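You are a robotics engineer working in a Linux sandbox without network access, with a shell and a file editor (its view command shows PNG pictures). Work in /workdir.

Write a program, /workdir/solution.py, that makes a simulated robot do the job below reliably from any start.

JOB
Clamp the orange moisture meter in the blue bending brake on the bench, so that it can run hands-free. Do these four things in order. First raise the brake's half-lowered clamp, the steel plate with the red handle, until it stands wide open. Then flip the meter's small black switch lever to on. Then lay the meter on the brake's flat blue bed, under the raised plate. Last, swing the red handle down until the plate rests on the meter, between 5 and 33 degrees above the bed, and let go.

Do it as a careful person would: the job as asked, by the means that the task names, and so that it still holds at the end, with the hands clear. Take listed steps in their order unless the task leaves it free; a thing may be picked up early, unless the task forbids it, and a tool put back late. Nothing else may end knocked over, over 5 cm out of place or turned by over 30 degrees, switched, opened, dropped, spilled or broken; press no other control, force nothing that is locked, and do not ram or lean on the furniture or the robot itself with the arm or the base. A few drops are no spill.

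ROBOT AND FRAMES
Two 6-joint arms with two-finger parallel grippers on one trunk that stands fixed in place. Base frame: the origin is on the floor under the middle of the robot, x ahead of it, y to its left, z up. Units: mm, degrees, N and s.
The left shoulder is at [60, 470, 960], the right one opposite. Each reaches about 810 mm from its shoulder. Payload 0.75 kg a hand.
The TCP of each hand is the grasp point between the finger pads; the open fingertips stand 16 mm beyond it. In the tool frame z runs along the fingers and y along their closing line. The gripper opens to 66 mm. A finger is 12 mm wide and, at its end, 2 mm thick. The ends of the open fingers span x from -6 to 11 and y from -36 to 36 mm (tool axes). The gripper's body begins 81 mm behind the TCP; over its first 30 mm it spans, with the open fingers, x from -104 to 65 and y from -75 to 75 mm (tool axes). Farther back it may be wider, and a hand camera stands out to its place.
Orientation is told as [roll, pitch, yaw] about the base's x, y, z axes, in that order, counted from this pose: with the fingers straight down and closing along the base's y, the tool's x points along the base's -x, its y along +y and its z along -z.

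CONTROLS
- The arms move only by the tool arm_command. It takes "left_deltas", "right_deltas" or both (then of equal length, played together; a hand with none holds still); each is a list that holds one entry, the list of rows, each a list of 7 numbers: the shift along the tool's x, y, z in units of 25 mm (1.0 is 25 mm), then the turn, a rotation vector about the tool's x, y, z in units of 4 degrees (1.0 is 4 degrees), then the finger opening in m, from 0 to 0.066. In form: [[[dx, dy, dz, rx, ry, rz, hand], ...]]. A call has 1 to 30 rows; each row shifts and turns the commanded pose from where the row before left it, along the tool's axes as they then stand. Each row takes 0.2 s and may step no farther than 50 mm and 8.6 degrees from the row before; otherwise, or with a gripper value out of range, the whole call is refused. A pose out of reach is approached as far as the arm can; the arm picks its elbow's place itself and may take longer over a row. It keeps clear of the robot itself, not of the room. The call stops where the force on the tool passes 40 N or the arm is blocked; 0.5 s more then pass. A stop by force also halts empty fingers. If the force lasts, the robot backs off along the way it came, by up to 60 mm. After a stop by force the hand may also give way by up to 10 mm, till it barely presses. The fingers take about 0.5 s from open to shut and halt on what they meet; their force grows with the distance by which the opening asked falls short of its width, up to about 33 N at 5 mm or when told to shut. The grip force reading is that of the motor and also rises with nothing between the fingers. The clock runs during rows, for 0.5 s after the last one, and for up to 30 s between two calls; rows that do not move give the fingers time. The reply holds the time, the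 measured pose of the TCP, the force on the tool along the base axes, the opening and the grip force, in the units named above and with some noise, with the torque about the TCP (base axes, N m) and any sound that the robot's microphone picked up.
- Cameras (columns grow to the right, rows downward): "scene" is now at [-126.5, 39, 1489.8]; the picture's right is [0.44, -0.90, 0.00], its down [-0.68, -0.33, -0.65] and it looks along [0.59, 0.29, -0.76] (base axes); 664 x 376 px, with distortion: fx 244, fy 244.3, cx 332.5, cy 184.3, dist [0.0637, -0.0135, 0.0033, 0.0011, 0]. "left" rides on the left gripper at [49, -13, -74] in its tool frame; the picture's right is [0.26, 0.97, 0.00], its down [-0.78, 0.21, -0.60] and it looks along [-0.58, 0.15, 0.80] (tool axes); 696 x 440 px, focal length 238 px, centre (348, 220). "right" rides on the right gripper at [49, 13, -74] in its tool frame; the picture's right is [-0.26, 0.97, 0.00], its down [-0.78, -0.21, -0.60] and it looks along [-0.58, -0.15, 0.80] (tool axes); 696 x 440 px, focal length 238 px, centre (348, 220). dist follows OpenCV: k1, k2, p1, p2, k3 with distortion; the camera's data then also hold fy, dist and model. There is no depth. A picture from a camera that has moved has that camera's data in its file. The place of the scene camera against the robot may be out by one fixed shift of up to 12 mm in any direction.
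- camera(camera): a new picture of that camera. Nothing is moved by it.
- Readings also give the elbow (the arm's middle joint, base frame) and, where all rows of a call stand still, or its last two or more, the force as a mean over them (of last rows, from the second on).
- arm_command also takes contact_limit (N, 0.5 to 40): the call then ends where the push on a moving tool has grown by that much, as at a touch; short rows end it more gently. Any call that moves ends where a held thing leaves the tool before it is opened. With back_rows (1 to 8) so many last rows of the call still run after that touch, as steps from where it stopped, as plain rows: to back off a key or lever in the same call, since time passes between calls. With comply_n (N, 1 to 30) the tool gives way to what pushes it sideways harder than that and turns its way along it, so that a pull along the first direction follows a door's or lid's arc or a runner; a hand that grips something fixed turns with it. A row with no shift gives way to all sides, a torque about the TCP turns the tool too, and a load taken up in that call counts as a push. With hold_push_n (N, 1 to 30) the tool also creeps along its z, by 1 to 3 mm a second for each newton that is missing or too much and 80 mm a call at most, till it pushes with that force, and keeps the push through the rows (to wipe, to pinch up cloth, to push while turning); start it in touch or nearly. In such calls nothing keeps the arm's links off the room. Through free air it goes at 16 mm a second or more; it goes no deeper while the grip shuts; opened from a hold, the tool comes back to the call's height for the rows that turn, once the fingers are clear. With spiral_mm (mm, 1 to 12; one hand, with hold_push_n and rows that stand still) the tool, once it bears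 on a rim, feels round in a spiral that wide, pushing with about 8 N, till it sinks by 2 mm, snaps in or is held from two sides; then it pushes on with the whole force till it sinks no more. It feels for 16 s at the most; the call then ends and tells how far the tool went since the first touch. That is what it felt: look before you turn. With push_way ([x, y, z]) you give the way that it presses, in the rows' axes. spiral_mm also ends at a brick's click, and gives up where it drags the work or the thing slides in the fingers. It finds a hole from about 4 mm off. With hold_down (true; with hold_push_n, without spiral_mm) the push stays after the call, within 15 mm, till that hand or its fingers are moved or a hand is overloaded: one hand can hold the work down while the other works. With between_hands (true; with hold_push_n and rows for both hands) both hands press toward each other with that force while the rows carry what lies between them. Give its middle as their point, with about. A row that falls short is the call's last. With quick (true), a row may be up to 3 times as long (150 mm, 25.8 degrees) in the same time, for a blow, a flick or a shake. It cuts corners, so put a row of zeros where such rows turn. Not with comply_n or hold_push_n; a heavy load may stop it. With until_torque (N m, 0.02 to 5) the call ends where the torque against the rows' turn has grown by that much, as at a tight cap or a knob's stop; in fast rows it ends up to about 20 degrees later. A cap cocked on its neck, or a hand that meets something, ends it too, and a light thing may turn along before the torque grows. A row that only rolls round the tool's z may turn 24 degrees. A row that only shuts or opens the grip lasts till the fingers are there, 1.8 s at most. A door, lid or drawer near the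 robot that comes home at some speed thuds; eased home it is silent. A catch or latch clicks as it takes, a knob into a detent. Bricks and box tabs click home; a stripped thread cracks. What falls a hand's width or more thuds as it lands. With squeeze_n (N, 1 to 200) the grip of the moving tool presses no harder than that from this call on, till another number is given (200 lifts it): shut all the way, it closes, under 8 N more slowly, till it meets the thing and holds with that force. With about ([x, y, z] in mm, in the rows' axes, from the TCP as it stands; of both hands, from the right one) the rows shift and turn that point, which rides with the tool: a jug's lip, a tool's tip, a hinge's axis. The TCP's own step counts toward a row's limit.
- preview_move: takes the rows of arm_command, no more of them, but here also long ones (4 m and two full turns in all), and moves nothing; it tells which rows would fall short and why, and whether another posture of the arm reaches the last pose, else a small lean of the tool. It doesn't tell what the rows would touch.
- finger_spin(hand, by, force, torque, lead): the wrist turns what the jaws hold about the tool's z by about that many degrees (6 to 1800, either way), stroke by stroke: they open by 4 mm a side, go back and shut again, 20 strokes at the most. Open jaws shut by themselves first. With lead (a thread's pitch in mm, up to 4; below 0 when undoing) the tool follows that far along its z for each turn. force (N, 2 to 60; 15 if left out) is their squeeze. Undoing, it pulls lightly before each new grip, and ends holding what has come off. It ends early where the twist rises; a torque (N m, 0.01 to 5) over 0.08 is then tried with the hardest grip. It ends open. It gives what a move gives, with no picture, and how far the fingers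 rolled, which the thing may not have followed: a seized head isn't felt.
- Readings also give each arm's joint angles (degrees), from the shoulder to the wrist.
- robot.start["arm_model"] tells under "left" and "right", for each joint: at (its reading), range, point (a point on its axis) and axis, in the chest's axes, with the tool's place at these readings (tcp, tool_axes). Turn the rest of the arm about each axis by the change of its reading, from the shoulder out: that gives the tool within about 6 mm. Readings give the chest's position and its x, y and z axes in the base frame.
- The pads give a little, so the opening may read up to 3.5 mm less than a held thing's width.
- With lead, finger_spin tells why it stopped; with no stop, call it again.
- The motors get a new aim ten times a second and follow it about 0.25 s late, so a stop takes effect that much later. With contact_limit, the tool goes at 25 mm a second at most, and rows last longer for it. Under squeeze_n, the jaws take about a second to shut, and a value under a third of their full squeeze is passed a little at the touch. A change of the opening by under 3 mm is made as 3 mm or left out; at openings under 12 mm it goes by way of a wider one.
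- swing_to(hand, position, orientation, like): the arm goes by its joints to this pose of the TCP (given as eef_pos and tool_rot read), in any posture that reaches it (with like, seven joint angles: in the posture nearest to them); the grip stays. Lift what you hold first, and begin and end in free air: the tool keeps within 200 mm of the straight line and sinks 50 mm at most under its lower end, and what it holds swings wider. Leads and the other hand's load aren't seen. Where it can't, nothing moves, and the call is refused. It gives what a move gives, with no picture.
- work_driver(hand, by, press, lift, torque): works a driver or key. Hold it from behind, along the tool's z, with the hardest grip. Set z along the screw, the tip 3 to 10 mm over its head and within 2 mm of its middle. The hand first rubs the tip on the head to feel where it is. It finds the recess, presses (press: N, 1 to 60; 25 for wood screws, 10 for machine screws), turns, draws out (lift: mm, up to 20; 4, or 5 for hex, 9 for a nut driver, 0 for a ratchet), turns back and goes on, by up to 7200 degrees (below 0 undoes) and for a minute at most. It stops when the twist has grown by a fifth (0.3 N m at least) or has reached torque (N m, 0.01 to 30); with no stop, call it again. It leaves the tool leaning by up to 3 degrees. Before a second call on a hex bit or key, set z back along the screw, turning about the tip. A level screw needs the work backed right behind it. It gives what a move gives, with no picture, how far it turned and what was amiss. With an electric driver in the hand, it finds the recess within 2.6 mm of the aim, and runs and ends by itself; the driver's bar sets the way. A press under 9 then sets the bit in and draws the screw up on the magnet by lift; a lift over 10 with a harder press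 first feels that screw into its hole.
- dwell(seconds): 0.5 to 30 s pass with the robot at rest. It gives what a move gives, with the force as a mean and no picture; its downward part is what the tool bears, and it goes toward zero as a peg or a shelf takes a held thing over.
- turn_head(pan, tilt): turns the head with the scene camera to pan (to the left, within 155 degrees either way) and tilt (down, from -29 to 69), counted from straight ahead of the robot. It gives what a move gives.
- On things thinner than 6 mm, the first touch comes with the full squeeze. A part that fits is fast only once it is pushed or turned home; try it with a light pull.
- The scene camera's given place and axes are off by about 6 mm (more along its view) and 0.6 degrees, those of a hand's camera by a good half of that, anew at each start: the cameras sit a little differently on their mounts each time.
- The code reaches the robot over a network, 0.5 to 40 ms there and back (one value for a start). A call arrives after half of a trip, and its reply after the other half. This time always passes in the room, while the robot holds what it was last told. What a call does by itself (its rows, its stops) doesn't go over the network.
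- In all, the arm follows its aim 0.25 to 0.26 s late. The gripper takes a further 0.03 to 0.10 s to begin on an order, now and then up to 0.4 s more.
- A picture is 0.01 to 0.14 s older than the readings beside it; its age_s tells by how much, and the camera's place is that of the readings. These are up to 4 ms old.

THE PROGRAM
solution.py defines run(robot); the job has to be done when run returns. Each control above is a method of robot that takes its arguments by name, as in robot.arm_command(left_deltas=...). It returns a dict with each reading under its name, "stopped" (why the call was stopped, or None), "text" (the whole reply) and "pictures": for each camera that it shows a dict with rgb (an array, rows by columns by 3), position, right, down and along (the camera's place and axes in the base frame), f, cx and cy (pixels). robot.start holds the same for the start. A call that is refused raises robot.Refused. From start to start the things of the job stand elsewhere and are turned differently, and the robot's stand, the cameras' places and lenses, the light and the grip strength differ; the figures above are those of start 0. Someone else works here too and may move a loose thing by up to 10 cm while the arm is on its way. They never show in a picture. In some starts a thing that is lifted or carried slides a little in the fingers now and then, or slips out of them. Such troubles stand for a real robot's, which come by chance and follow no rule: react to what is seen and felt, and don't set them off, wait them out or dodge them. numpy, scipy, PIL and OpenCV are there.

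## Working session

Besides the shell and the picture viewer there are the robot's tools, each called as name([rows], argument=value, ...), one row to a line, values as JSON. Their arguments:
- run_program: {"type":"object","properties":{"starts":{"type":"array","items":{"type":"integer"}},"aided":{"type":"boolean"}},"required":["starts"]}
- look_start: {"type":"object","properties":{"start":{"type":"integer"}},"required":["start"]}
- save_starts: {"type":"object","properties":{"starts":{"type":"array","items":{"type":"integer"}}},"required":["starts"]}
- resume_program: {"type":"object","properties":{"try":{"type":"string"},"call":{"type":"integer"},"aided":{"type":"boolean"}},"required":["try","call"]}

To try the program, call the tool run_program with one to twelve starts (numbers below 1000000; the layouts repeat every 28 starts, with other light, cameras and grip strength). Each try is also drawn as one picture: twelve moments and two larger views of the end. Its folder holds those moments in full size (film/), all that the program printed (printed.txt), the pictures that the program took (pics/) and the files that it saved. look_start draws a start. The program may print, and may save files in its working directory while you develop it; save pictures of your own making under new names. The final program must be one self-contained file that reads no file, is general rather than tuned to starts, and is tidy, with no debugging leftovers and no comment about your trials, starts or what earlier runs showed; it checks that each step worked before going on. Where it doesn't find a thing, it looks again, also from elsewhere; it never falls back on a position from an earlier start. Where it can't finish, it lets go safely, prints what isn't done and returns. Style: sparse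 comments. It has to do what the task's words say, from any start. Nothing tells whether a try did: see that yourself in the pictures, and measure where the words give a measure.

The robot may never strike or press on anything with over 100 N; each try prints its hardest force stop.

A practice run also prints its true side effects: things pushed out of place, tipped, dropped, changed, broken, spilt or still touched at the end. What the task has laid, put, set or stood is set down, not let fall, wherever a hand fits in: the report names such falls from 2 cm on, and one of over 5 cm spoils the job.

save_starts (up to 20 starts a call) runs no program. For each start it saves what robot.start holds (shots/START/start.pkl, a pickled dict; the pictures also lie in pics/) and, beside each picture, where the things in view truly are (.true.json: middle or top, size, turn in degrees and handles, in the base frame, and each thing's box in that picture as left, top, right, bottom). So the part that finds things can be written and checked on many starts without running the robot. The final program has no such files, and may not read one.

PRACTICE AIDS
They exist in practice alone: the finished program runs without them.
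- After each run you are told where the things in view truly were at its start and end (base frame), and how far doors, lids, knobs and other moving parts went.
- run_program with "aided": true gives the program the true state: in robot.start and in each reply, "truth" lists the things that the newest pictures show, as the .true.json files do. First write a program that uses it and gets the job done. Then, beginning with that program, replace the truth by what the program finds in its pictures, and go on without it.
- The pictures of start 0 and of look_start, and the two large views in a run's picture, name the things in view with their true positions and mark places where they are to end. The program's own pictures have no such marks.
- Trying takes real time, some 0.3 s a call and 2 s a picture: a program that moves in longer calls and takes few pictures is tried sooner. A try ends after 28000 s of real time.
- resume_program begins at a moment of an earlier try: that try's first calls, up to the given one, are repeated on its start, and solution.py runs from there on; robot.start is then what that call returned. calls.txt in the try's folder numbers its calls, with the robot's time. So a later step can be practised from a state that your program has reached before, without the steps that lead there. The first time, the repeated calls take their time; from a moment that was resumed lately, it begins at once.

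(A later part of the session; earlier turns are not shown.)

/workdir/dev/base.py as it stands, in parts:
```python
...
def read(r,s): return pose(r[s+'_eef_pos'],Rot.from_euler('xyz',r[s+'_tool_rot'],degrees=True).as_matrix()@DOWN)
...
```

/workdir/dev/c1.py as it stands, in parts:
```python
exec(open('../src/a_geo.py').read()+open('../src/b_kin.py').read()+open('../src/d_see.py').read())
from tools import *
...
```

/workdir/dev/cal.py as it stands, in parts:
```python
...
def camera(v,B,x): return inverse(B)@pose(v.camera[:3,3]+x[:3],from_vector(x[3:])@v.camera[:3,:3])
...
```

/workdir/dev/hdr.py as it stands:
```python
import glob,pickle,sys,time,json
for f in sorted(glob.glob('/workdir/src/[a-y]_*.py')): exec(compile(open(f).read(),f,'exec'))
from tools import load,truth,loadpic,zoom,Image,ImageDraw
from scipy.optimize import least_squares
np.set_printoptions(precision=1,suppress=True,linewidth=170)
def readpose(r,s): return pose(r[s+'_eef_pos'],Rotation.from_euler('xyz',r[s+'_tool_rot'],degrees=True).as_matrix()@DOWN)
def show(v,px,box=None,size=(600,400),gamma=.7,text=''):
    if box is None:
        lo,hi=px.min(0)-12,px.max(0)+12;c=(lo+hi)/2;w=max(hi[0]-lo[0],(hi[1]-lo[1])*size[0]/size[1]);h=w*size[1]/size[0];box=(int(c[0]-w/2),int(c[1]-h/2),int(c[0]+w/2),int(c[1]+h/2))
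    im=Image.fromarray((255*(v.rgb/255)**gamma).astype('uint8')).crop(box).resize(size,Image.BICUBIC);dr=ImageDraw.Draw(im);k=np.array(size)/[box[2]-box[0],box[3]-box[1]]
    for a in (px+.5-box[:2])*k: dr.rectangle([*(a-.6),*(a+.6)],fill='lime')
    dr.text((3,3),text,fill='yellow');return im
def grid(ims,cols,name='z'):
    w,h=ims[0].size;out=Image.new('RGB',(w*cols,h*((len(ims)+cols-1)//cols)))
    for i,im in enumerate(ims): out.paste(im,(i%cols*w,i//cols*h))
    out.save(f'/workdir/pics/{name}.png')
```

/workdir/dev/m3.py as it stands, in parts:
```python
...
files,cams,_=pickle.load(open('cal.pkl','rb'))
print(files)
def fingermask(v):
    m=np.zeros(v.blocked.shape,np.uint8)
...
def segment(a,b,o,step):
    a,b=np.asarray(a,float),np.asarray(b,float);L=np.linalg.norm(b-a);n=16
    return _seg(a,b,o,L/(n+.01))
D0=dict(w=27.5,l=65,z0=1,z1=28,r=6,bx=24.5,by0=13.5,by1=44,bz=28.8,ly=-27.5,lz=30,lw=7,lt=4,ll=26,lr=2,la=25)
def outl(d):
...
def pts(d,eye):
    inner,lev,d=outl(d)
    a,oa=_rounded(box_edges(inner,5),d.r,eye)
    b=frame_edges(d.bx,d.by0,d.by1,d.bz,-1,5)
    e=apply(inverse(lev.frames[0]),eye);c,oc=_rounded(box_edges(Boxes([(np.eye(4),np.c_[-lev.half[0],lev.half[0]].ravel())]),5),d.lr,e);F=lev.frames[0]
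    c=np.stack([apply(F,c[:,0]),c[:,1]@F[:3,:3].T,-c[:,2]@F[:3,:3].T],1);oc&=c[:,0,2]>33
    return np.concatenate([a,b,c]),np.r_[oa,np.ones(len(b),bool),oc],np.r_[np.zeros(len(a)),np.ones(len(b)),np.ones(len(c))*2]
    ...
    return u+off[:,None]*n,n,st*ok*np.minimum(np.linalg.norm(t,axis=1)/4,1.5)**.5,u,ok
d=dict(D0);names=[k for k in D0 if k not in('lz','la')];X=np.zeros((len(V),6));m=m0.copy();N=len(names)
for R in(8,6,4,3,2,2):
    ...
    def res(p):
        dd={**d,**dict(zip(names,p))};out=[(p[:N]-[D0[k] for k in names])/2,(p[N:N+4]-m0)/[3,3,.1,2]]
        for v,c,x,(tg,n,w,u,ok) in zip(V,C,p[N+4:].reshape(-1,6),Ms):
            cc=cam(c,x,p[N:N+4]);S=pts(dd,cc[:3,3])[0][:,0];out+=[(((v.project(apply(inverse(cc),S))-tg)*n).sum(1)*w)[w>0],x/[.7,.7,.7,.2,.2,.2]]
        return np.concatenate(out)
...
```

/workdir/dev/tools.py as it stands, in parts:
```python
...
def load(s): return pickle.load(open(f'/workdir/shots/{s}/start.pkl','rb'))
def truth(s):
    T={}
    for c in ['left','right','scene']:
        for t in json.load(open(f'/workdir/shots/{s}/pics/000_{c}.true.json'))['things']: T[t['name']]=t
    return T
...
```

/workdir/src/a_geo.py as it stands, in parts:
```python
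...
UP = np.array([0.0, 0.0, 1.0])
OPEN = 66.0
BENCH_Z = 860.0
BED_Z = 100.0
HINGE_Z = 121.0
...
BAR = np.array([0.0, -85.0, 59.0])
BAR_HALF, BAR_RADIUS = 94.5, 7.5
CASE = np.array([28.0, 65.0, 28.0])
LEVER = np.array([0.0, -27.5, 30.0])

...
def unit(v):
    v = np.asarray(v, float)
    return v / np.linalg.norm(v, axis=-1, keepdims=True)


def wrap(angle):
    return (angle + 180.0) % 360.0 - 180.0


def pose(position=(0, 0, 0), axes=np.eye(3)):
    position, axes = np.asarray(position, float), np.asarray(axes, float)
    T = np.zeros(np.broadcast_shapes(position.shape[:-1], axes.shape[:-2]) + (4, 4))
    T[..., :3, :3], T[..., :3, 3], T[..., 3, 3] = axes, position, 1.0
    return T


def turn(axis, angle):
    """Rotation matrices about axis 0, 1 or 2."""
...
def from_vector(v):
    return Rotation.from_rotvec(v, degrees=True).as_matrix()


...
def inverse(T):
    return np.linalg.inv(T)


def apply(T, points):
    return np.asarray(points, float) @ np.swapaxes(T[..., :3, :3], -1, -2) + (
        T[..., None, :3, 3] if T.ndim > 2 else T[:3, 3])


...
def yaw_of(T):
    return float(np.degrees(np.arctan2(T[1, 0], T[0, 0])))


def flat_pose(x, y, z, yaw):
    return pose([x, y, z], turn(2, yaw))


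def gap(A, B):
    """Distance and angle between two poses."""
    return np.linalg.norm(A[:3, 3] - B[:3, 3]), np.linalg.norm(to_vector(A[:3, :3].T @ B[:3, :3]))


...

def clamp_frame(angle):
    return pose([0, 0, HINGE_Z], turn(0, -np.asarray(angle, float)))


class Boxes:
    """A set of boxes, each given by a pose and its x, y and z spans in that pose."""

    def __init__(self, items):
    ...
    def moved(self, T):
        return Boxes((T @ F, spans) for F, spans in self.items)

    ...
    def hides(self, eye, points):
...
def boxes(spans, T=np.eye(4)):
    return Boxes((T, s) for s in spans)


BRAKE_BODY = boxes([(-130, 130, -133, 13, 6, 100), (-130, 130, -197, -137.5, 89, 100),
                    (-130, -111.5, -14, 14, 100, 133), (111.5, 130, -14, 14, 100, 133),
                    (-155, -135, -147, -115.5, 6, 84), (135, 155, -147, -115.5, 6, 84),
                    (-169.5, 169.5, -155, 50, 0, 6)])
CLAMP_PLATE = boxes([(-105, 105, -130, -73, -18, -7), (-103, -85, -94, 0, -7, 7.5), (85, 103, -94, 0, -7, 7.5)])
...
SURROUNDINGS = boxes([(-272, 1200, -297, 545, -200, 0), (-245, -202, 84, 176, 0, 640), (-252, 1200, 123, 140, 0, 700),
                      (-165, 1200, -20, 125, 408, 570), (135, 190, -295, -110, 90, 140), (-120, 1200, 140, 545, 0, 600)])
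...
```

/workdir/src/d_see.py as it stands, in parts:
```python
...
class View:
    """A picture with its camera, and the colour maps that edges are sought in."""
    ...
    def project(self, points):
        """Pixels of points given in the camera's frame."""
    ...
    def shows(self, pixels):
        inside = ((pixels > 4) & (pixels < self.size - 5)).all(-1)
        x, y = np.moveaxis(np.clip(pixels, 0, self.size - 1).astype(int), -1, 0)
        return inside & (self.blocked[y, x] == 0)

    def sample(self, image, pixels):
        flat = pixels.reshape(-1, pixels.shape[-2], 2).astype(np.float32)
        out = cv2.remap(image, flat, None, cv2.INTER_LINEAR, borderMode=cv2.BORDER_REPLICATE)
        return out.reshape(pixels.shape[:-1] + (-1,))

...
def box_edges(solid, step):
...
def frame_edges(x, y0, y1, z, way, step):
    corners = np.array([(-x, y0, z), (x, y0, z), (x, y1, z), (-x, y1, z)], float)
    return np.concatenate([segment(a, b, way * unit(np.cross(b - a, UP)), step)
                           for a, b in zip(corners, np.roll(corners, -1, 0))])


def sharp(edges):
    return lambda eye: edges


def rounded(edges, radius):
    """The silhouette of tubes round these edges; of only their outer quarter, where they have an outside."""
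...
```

View /workdir/pics/z.png

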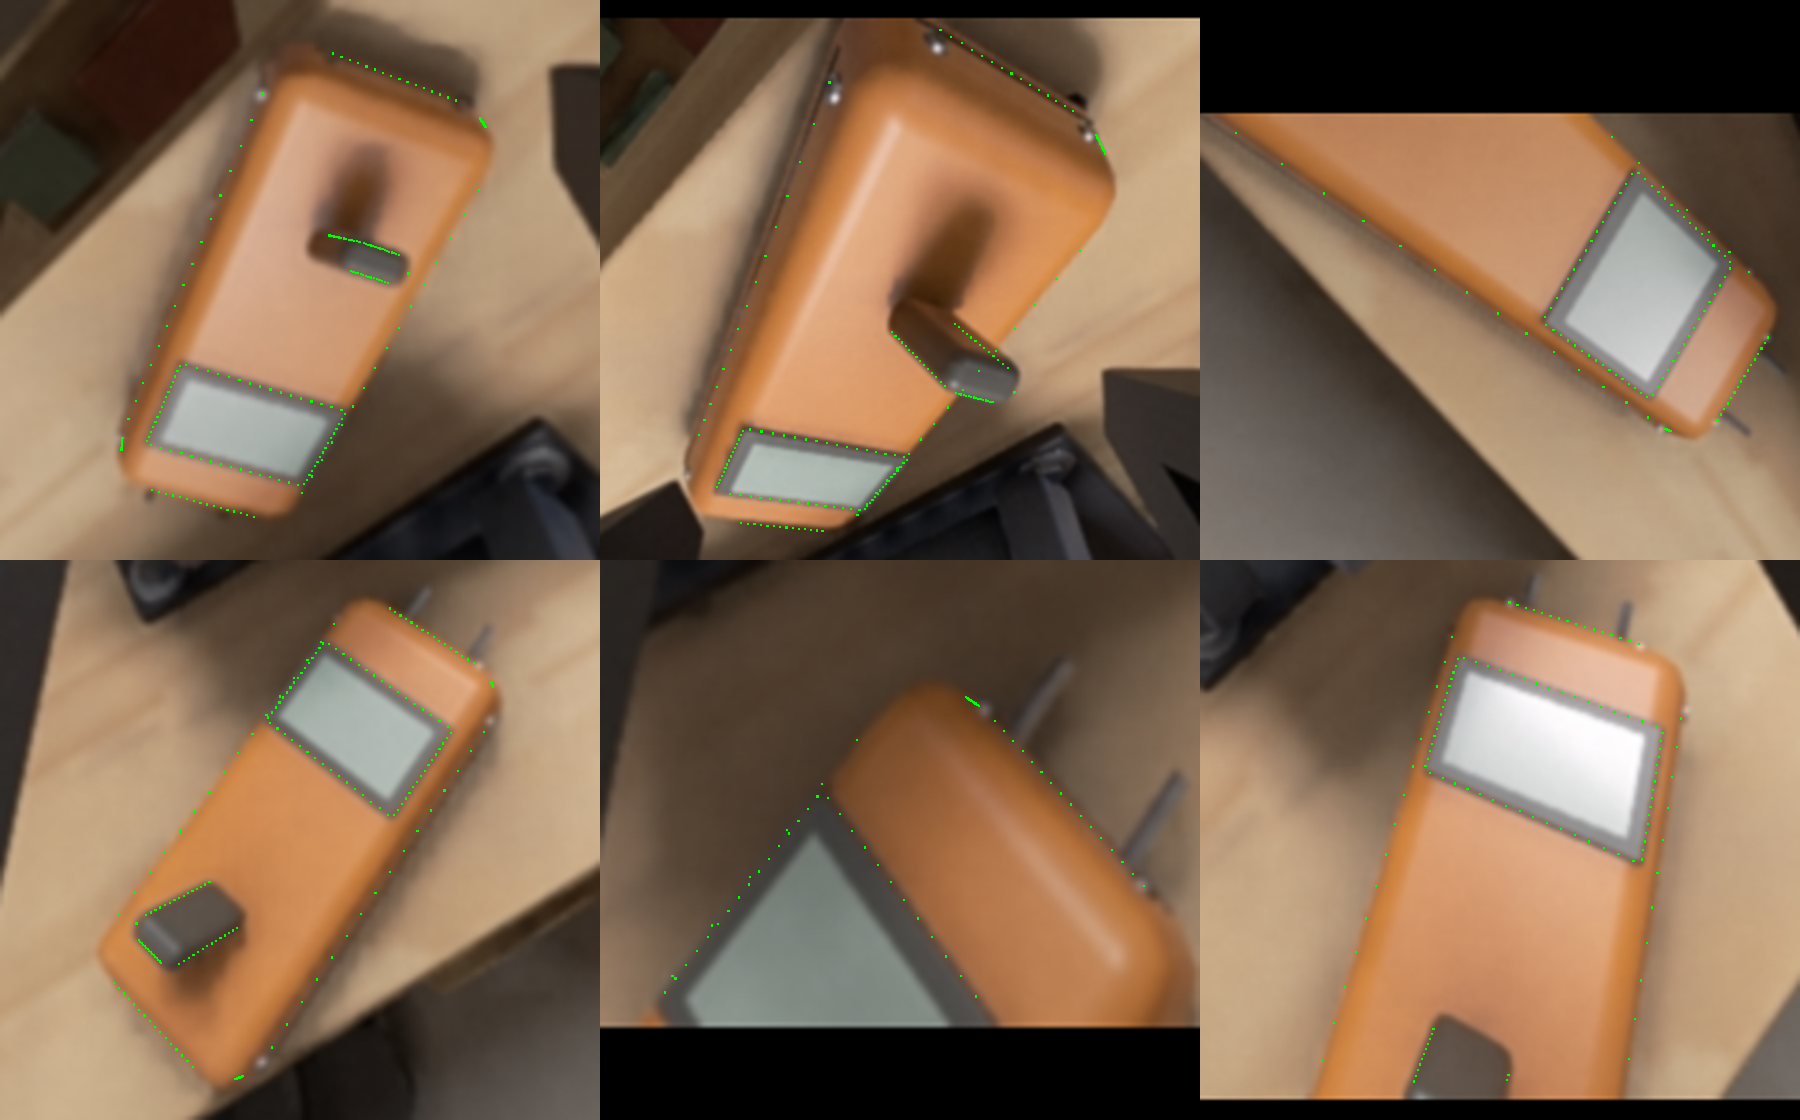

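```bash
cd /workdir/dev; python3 - <<'EOF'
s=open('m3.py').read()
s=s.replace("D0=dict(w=27.5,l=65,z0=1,z1=28,r=6,","D0=dict(w=28,l=65,z0=1,z1=28,r=7,zs=10,").replace("not in('lz','la')","not in('lz','la','z0','z1','l','w')").replace("ll=26","ll=30")
s=s.replace("    b=frame_edges(d.bx,d.by0,d.by1,d.bz,-1,5)\n","""    oa&=(a[:,0,2]>17)&(abs(a[:,1,2])<1e-6)
    s=np.concatenate([segment((x*d.w,-55,d.zs),(x*d.w,55,d.zs),(0,0,-1),1) for x in(-1,1)]+[segment((-19,y*d.l,d.zs),(19,y*d.l,d.zs),(0,0,-1),1) for y in(-1,1)])
    a=np.concatenate([a,s]);oa=np.r_[oa,np.repeat([eye[0]<-45,eye[0]>45,eye[1]<-85,eye[1]>85],16)]
    b=frame_edges(d.bx,d.by0,d.by1,d.bz,-1,5)
""")
s=s.replace("x/[.7,.7,.7,.2,.2,.2]","x/[1,1,1,.3,.3,.3]").replace("print(files)\n","")
open('m3.py','w').write(s)
EOF
time python3 m3.py | tail -10
```

```text
{'w': 28.0, 'l': 65.0, 'z0': 1.0, 'z1': 28.0, 'r': 7.6, 'zs': 12.7, 'bx': 23.8, 'by0': 15.8, 'by1': 44.8, 'bz': 28.4, 'ly': -27.8, 'lz': 30.0, 'lw': 7.4, 'lt': 3.1, 'll': 31.2, 'lr': 3.1, 'la': 25.0}
[-145.7 -247.4    0.   -65.7] [-144.9 -245.6    0.   -66. ]
[[-0.   0.  -0.3 -0.1  0.3 -0. ]
 [ 0.1 -0.1  0.2 -0.   0.4 -0. ]
 [ 0.2  0.4 -1.  -0.   0.3  0. ]
 [-0.2  0.2 -0.1  0.   0.3 -0. ]
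 [-0.1 -0.2  0.   0.   0.  -0. ]
 [ 0.3 -0.  -0.1 -0.  -0.4  0. ]
 [-0.2 -0.  -0.1 -0.   0.2  0. ]]
real	0m20.327s
user	0m22.473s
sys	0m0.044s
```

View /workdir/pics/z.png

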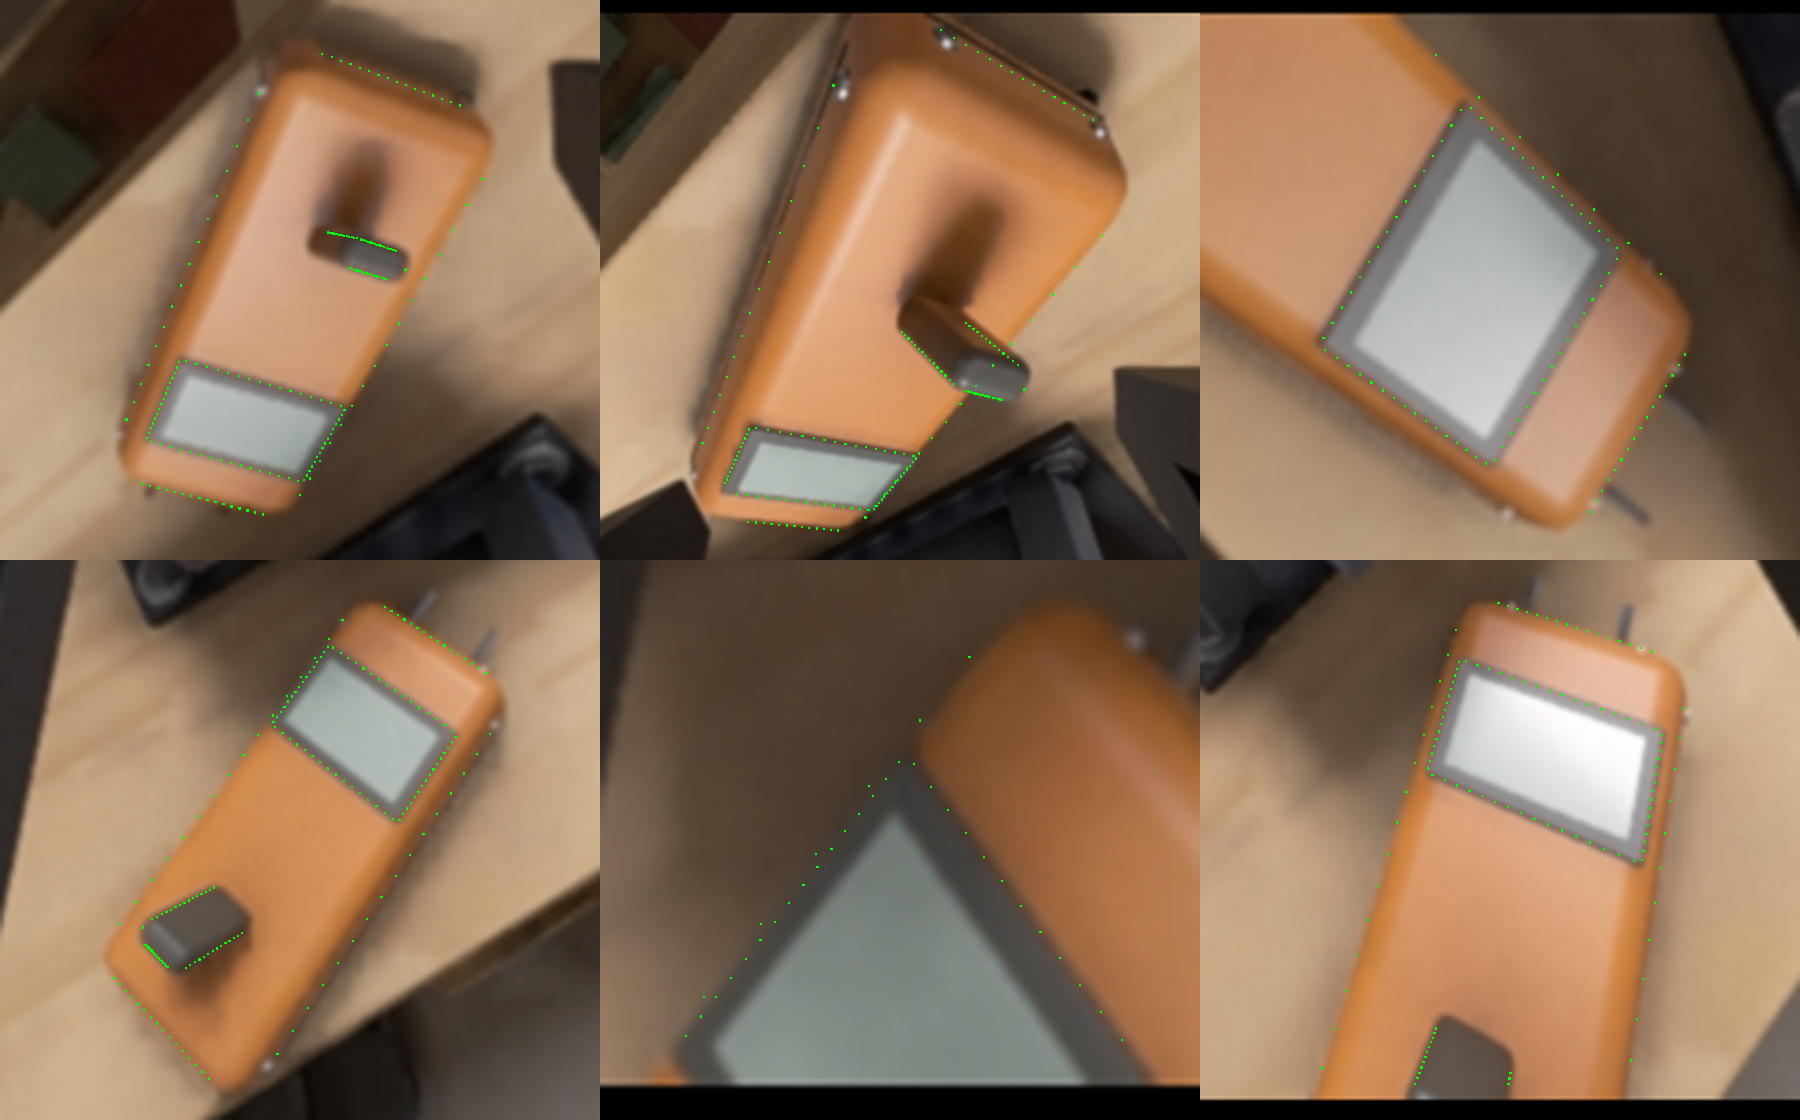

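```bash
cd /workdir; python3 - <<'EOF'
s=open('src/a_geo.py').read()
s=s.replace("LEVER = np.array([0.0, -27.5, 30.0])","LEVER = np.array([0.0, -27.8, 30.0])\nLEVER_OFF, LEVER_ON = -25.0, 25.0")
s=s.replace('''def clamp_frame(angle):
    return pose([0, 0, HINGE_Z], turn(0, -np.asarray(angle, float)))
''','''def clamp_frame(angle):
    return pose([0, 0, HINGE_Z], turn(0, -np.asarray(angle, float)))


def lever_frame(angle):
    return pose(LEVER, turn(0, -np.asarray(angle, float)))
''')
open('src/a_geo.py','w').write(s)
EOF
cat > src/e_find.py <<'EOF'


# ---------------------------------------------------------------- shapes

FINGER = np.array([(8.6, 33.2, 16.0), (-1.3, 33.0, 16.0), (-20.0, 37.7, -40.0), (17.4, 49.4, -25.0)])


def finger_corners(opening):
    """Each finger's two tip corners, then a point on its inner edge and one on its outer ridge."""
    return [(FINGER + [0, (opening - OPEN) / 2, 0]) * [1, way, 1] for way in (-1, 1)]


def finger_outline():
    return sharp(np.concatenate([
        part for a, b, c, d in finger_corners(OPEN)
        for part in (segment(a, b, UP, 2), segment(b, c, [-1, 0, 0], 3), segment(a, d, [0, np.sign(a[1]), 0.5], 2))]))


def case_outline(step):
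    edges = box_edges(boxes([(-20.5, 20.5, -57.5, 57.5, 0, 20.5)]), step)
    top = rounded(edges[edges[:, 0, 2] > 20.4], 7.5)
    seam = frame_edges(CASE[0], -CASE[1], CASE[1], 12.0, 1, step)
    facing = seam[:, 2].copy()
    seam[:, 2] = -UP
    return lambda eye: np.concatenate([top(eye), seam[(unit(eye - seam[:, 0]) * facing).sum(1) > 0.12]])


def paddle_outline():
    silhouette = rounded(box_edges(boxes([(-4.4, 4.4, -0.3, 0.3, 4, 28)]), 1.5), 3.0)
    return lambda eye: silhouette(eye) * np.array([1, 1, -1])[:, None]


def handle_outline(step):
    x, (_, y, z) = BAR_HALF, BAR
    tubes = [((15 - x, y, z), (x - 15, y, z)), ((-x, y, 14), (-x, y, z - 14)), ((x, y, 14), (x, y, z - 14))]
    return rounded(np.concatenate([segment(a, b, np.zeros(3), step) for a, b in tubes]), BAR_RADIUS)


OUTLINES = {
    "brake": [(sharp(box_edges(Boxes(BRAKE_BODY.items[:6]), 5)), "any")],
    "clamp": [(sharp(box_edges(CLAMP_PLATE, 6)), "any"), (handle_outline(3), "red")],
    "meter": [(case_outline(2.5), "orange"), (sharp(frame_edges(23.8, 15.8, 44.8, 28.4, -1, 2)), "orange")]}
SOLIDS = {"brake": BRAKE_BODY + Boxes(SURROUNDINGS.items[1:]), "clamp": CLAMP_PLATE, "meter": boxes([(-23, 23, -60, 60, 0, 27)])}


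# ---------------------------------------------------------------- searching

def colour_at(view, image, points):
    """A map's values at points of the room, and which of these the picture shows."""
    local = apply(inverse(view.camera), points.reshape(-1, 3)).reshape(points.shape)
    pixels = view.project(local)
    return view.sample(image, pixels)[..., 0], view.shows(pixels) & (local[..., 2] > 25)


def search_brake(view):
    """The place and clamp angle at which the bed looks bluest and the handle reddest."""
    blue, red = (np.clip(view.maps[kind] / 2, 0, 1) for kind in ("blue", "red"))
    bed = np.array([(x, y, BED_Z) for x in (-118, -60, 0, 60, 118) for y in (-187, -150, -115)], float)
    beside = np.array([(x, -212, BED_Z) for x in (-110, -55, 0, 55, 110)] + [(x, -175, BED_Z) for x in (-150, 150)], float)
    bar = BAR + np.outer(np.linspace(-80, 80, 5), [1, 0, 0])
    x, y, yaw = np.mgrid[330:900:8, -250:520:8, -24:25:8].reshape(3, -1)
    places = pose(np.c_[x, y, np.full(len(x), BENCH_Z)], turn(2, yaw))

    def mean(image, points):
        chunks = [np.prod(colour_at(view, image, apply(part, points)), 0).mean(1)
                  for part in np.array_split(places, len(places) // 20000 + 1)]
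        return np.concatenate(chunks)

    score = mean(blue, bed) - 0.7 * mean(blue, beside)
    keep = np.argsort(-score)[:400]
    places, score = places[keep], score[keep]
    angles = np.arange(0.0, 86.0, 5.0)
    total = score + 0.4 * np.array([mean(cv2.dilate(red, np.ones((3, 3))), apply(clamp_frame(a), bar)) for a in angles])
    i, j = np.unravel_index(total.argmax(), total.shape)
    return places[j], angles[i], total[i, j]


def search_meter(view, brake, count=3):
    """The likeliest poses of an orange case with a grey display on the bench or on the bed."""
    root = np.sqrt(view.rgb + 4)
    orange = np.clip(np.minimum(root[..., 0] - root[..., 1], 2 * (root[..., 1] - root[..., 2])), 0, 3.5)
    cell = 3.0
    y, x = np.mgrid[-380:140:cell, -360:330:cell]
    v, u = np.mgrid[-30:31, -30:31] * cell
    walls = SOLIDS["brake"].moved(brake)
    found = []
    for level, allowed in ((0.0, (x > -290) & (y > -315) & ((np.abs(x) > 140) | (y < -150))),
                           (BED_Z, (np.abs(x) < 145) & (y > -215) & (y < -20))):
        points = apply(brake, np.dstack([x, y, np.full(x.shape, level + 24)]))
        colour, seen = colour_at(view, orange, points)
        seen = (seen & ~walls.hides(view.camera[:3, 3], points.reshape(-1, 3)).reshape(x.shape)).astype(np.float32)

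        def mean(mask):
            mask = mask.astype(np.float32) / mask.sum()
            share = cv2.filter2D(seen, -1, mask)
            return cv2.filter2D(colour * seen, -1, mask) / np.maximum(share, 1e-3), share

        for yaw in range(-180, 180, 8):
            across, along, _ = np.moveaxis(np.dstack([u, v, 0 * u]) @ turn(2, yaw), 2, 0)
            inside = (np.abs(across) < 26) & (np.abs(along) < 63)
            around = (np.abs(across) < 46) & (np.abs(along) < 83) & ((np.abs(across) > 33) | (np.abs(along) > 70))
            (case, shown), (rim, _) = mean(inside & (np.abs(along - 30) > 17)), mean(around)
            display, display_shown = mean((np.abs(across) < 20) & (np.abs(along - 30) < 11))
            score = (case - rim + 0.3 * (case - display) * display_shown) * np.minimum(shown / 0.8, 1) * allowed
            i = np.unravel_index(score.argmax(), score.shape)
            found.append((score[i], brake @ flat_pose(x[i], y[i], level, yaw)))
    best = []
    for score, T in sorted(found, key=lambda item: -item[0]):
        if score > 0.45 and all(gap(T, other)[0] > 25 or gap(T, other)[1] > 40 for _, other in best):
            best.append((score, T))
    return best[:count]


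def nudged(T, values):
    """A pose shifted by three values and turned by three more about its own origin."""
    return pose(T[:3, 3] + values[:3], from_vector(values[3:6]) @ T[:3, :3])


def slid(T, values):
    return pose(T[:3, 3] + [values[0], values[1], values[2]], turn(2, values[3]) @ T[:3, :3])
EOF
cd dev; cat > p1.py <<'EOF'
exec(open('hdr.py').read())
def tmeter(T):
    m=T['moisture meter'];M=flat_pose(*m['centre'][:2],m['foot_top_z'][0],m['yaw']);return M@pose([0,-6.5,0])
ims=[]
for s in range(28):
    d=load(s);T=truth(s);v=View(d['pictures']['scene']);t0=time.time()
    B,a,sc=search_brake(v);t1=time.time()
    f=Fit(v,{k:OUTLINES[k] for k in('brake','clamp')},{k:SOLIDS[k] for k in('brake','clamp')},lambda x:(v.camera,{'brake':slid(B,x),'clamp':slid(B,x)@clamp_frame(x[4])}),[0,0,0,0,a],[10,10,5,4,5],12,150);t2=time.time()
    B2=slid(B,f.values);c=search_meter(v,B2);t3=time.time();M=tmeter(T)
    piv=np.array(T['flashing brake clamp']['pivot'])-[0,0,121]
    fs=[Fit(v,{'meter':OUTLINES['meter']},{'brake':SOLIDS['brake'],'meter':SOLIDS['meter']},lambda x:(v.camera,{'brake':B2,'meter':slid(m,x)}),np.zeros(4),[5,5,.5,6],6,40) for _,m in c]
    print(s,'%.2f'%sc,B[:3,3]-piv,round(yaw_of(B)),a,'->',B2[:3,3]-piv,f.values[4:],'%.1f %.2f %.2f'%(yaw_of(B2),f.share('brake'),f.share('clamp')),'|',*[('%.2f'%q,(slid(m,g.values)[:3,3]-M[:3,3]).round().tolist(),round(wrap(yaw_of(slid(m,g.values))-yaw_of(M))),'%.2f/%d'%(g.share('meter'),g.seen['meter'])) for (q,m),g in list(zip(c,fs))[:2]])
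    ims.append(show(v,np.r_[f.pixels,fs[0].pixels],size=(270,300),text=str(s)))
print(t1-t0,t2-t1,t3-t2);grid(ims,7)
EOF
python3 p1.py
```

```text
0 1.14 [0. 3. 0.] 0 35.0 -> [-3.8  4.5  8.3] [34.7] 0.3 0.71 0.64 | ('1.65', [-5.0, 4.0, 8.0], 0, '0.74/35') ('1.40', [-61.0, -22.0, 8.0], -179, '0.27/40')
1 1.33 [ 16. -11.   0.] 0 35.0 -> [-2.8 -6.3 15.1] [34.8] -0.1 0.74 0.61 | ('1.79', [-6.0, -5.0, 15.0], -1, '0.70/47') ('1.62', [-32.0, -49.0, 15.0], -179, '0.34/47')
2 1.30 [-16.   3.   0.] 0 30.0 -> [-8.5  1.3  1.9] [34.4] 0.8 0.70 0.66 | ('1.77', [-8.0, 1.0, 2.0], 1, '0.68/31') ('1.63', [10.0, 49.0, 2.0], 179, '0.42/28')
3 1.25 [ -8. -13.   0.] 0 35.0 -> [-4.  -7.9  1.8] [35.6] 0.1 0.71 0.61 | ('1.47', [-2.0, -8.0, 2.0], 0, '0.70/42') ('1.13', [-47.0, -8.0, 2.0], -180, '0.34/46')
4 1.30 [ 0. -5.  0.] 0 35.0 -> [-3.9 -5.6  4.4] [34.7] 0.1 0.70 0.66 | ('1.72', [-3.0, -5.0, 4.0], -1, '0.78/38') ('1.60', [-46.0, -41.0, 4.0], -179, '0.31/42')
5 1.33 [8. 3. 0.] 0 35.0 -> [2.9 3.8 8.1] [34.7] 0.2 0.72 0.65 | ('1.61', [-1.0, 4.0, 8.0], 2, '0.62/34') ('1.40', [-5.0, 51.0, 8.0], -172, '0.42/22')
6 1.25 [ 0. -5.  0.] 0 35.0 -> [-10.9  -4.3   7.5] [35.6] 0.7 0.66 0.61 | ('1.55', [-8.0, -6.0, 7.0], -1, '0.71/32') ('1.38', [-10.0, 9.0, 7.0], 87, '0.20/30')
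7 1.33 [-2. 11.  0.] 0 35.0 -> [-14.9  11.3  11. ] [35.] 0.4 0.69 0.65 | ('1.52', [-15.0, 10.0, 11.0], 1, '0.76/35') ('1.30', [-74.0, -8.0, 11.0], -179, '0.27/39')
8 1.34 [16. 11.  0.] 0 35.0 -> [3.2 8.8 9. ] [34.5] 1.2 0.69 0.61 | ('1.63', [7.0, 6.0, 9.0], 0, '0.69/40') ('1.40', [69.0, -2.0, 9.0], 178, '0.29/29')
9 1.19 [ 8. -5.  0.] 0 35.0 -> [ 1.2 -6.7 10.6] [35.4] 0.5 0.65 0.59 | ('1.68', [1.0, -7.0, 11.0], -1, '0.68/30') ('1.57', [-6.0, -55.0, 11.0], -178, '0.38/33')
10 1.22 [ 8. -5.  0.] 0 35.0 -> [-5.4 -0.1 13.7] [35.1] 0.3 0.68 0.61 | ('1.32', [-6.0, 0.0, 14.0], -1, '0.72/41') ('0.96', [-46.0, 18.0, 14.0], 180, '0.33/44')
11 1.14 [8. 3. 0.] 0 35.0 -> [-2.   0.   8.7] [35.5] 0.6 0.65 0.63 | ('1.24', [0.0, -1.0, 9.0], 0, '0.70/32') ('1.10', [23.0, -45.0, 9.0], 112, '0.14/33')
12 1.30 [  0. -11.   0.] 0 35.0 -> [ 3.6 -8.1  2.7] [34.9] 0.0 0.70 0.64 | ('1.81', [4.0, -7.0, 3.0], -1, '0.74/43') ('1.55', [-30.0, -48.0, 3.0], -179, '0.30/49')
13 1.08 [-2. -5.  0.] 0 35.0 -> [ 3.8 -3.8  2.6] [34.6] 0.6 0.67 0.59 | ('1.67', [30.0, 21.0, 3.0], -70, '0.22/28') ('1.62', [6.0, -5.0, 3.0], -1, '0.70/35')
14 1.26 [ 0. -7.  0.] 0 35.0 -> [-6.3 -8.1  5.9] [35.4] 0.1 0.74 0.70 | ('1.71', [-8.0, -8.0, 6.0], -1, '0.59/39') ('1.34', [-15.0, -56.0, 6.0], 180, '0.34/42')
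15 1.24 [0. 3. 0.] 0 35.0 -> [-1.5  6.5  2.5] [35.] -0.3 0.73 0.64 | ('1.43', [-3.0, 8.0, 2.0], 0, '0.73/37') ('1.35', [23.0, 54.0, 2.0], -114, '0.18/29')
16 1.28 [-16. -13.   0.] 0 35.0 -> [ -6.  -12.   -2.6] [35.] -0.1 0.69 0.68 | ('1.30', [-6.0, -12.0, -3.0], 0, '0.71/32') ('1.18', [-3.0, 23.0, -3.0], 88, '0.28/28')
17 1.26 [-8.  3.  0.] 0 30.0 -> [10.3  2.6 -3.7] [34.3] 0.1 0.72 0.66 | ('1.63', [9.0, 3.0, -4.0], -2, '0.59/38') ('1.36', [14.0, -45.0, -4.0], 175, '0.30/40')
18 1.16 [ 6. -3.  0.] 0 30.0 -> [-7.1 -5.2 12.9] [34.6] 0.1 0.70 0.61 | ('1.77', [-10.0, -4.0, 13.0], -2, '0.65/43') ('1.63', [-17.0, -52.0, 13.0], -179, '0.36/45')
19 1.22 [ 0. 11.  0.] 0 35.0 -> [-6.  13.5  8.8] [35.4] 0.4 0.66 0.63 | ('1.30', [-4.0, 14.0, 9.0], 1, '0.68/32') ('1.17', [23.0, 61.0, 9.0], -108, '0.14/25')
20 1.26 [-24.  13.   0.] 0 30.0 -> [-11.   13.6   4.2] [33.5] 0.5 0.70 0.64 | ('1.71', [-12.0, 14.0, 4.0], 1, '0.72/35') ('1.51', [-55.0, -22.0, 4.0], -175, '0.28/39')
21 1.14 [8. 9. 0.] 0 35.0 -> [2.4 9.7 7. ] [34.7] 0.3 0.70 0.70 | ('1.52', [1.0, 10.0, 7.0], -1, '0.71/32') ('1.36', [-17.0, -40.0, 7.0], -180, '0.33/33')
22 1.18 [-16.   5.   0.] 0 30.0 -> [-1.7  6.3  1.3] [33.9] -0.0 0.64 0.61 | ('1.73', [-5.0, 8.0, 1.0], 0, '0.69/41') ('1.48', [-50.0, -20.0, 1.0], -180, '0.26/47')
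23 1.30 [-8. -3.  0.] 0 35.0 -> [-13.3   2.7   3.4] [35.4] 0.7 0.74 0.63 | ('1.66', [-12.0, 1.0, 4.0], 0, '0.62/39') ('1.46', [-16.0, -48.0, 4.0], 180, '0.37/38')
24 1.03 [-18. -21.   0.] 0 35.0 -> [-11.2 -15.8   1.1] [34.8] -0.2 0.64 0.60 | ('1.64', [-12.0, -15.0, 1.0], 1, '0.67/38') ('1.35', [-28.0, 6.0, 1.0], 37, '0.18/35')
25 1.14 [-8. 13.  0.] 0 35.0 -> [-15.7  13.7   9. ] [34.8] 0.7 0.66 0.60 | ('1.72', [-13.0, 11.0, 9.0], 1, '0.75/38') ('1.46', [-51.0, -14.0, 9.0], -180, '0.35/41')
26 1.31 [-8. -3.  0.] 0 35.0 -> [ 4.9  0.8 -2.2] [34.2] 0.0 0.68 0.65 | ('1.53', [4.0, 1.0, -2.0], -1, '0.57/39') ('1.28', [25.0, -19.0, -2.0], -62, '0.19/37')
27 1.23 [  0. -11.   0.] 0 35.0 -> [ 1.1 -8.4  1.7] [34.7] -0.2 0.69 0.66 | ('1.47', [0.0, -7.0, 2.0], -1, '0.71/34') ('1.25', [-1.0, 8.0, 2.0], 87, '0.24/31')
0.1503751277923584 0.13684868812561035 1.1333370208740234
```

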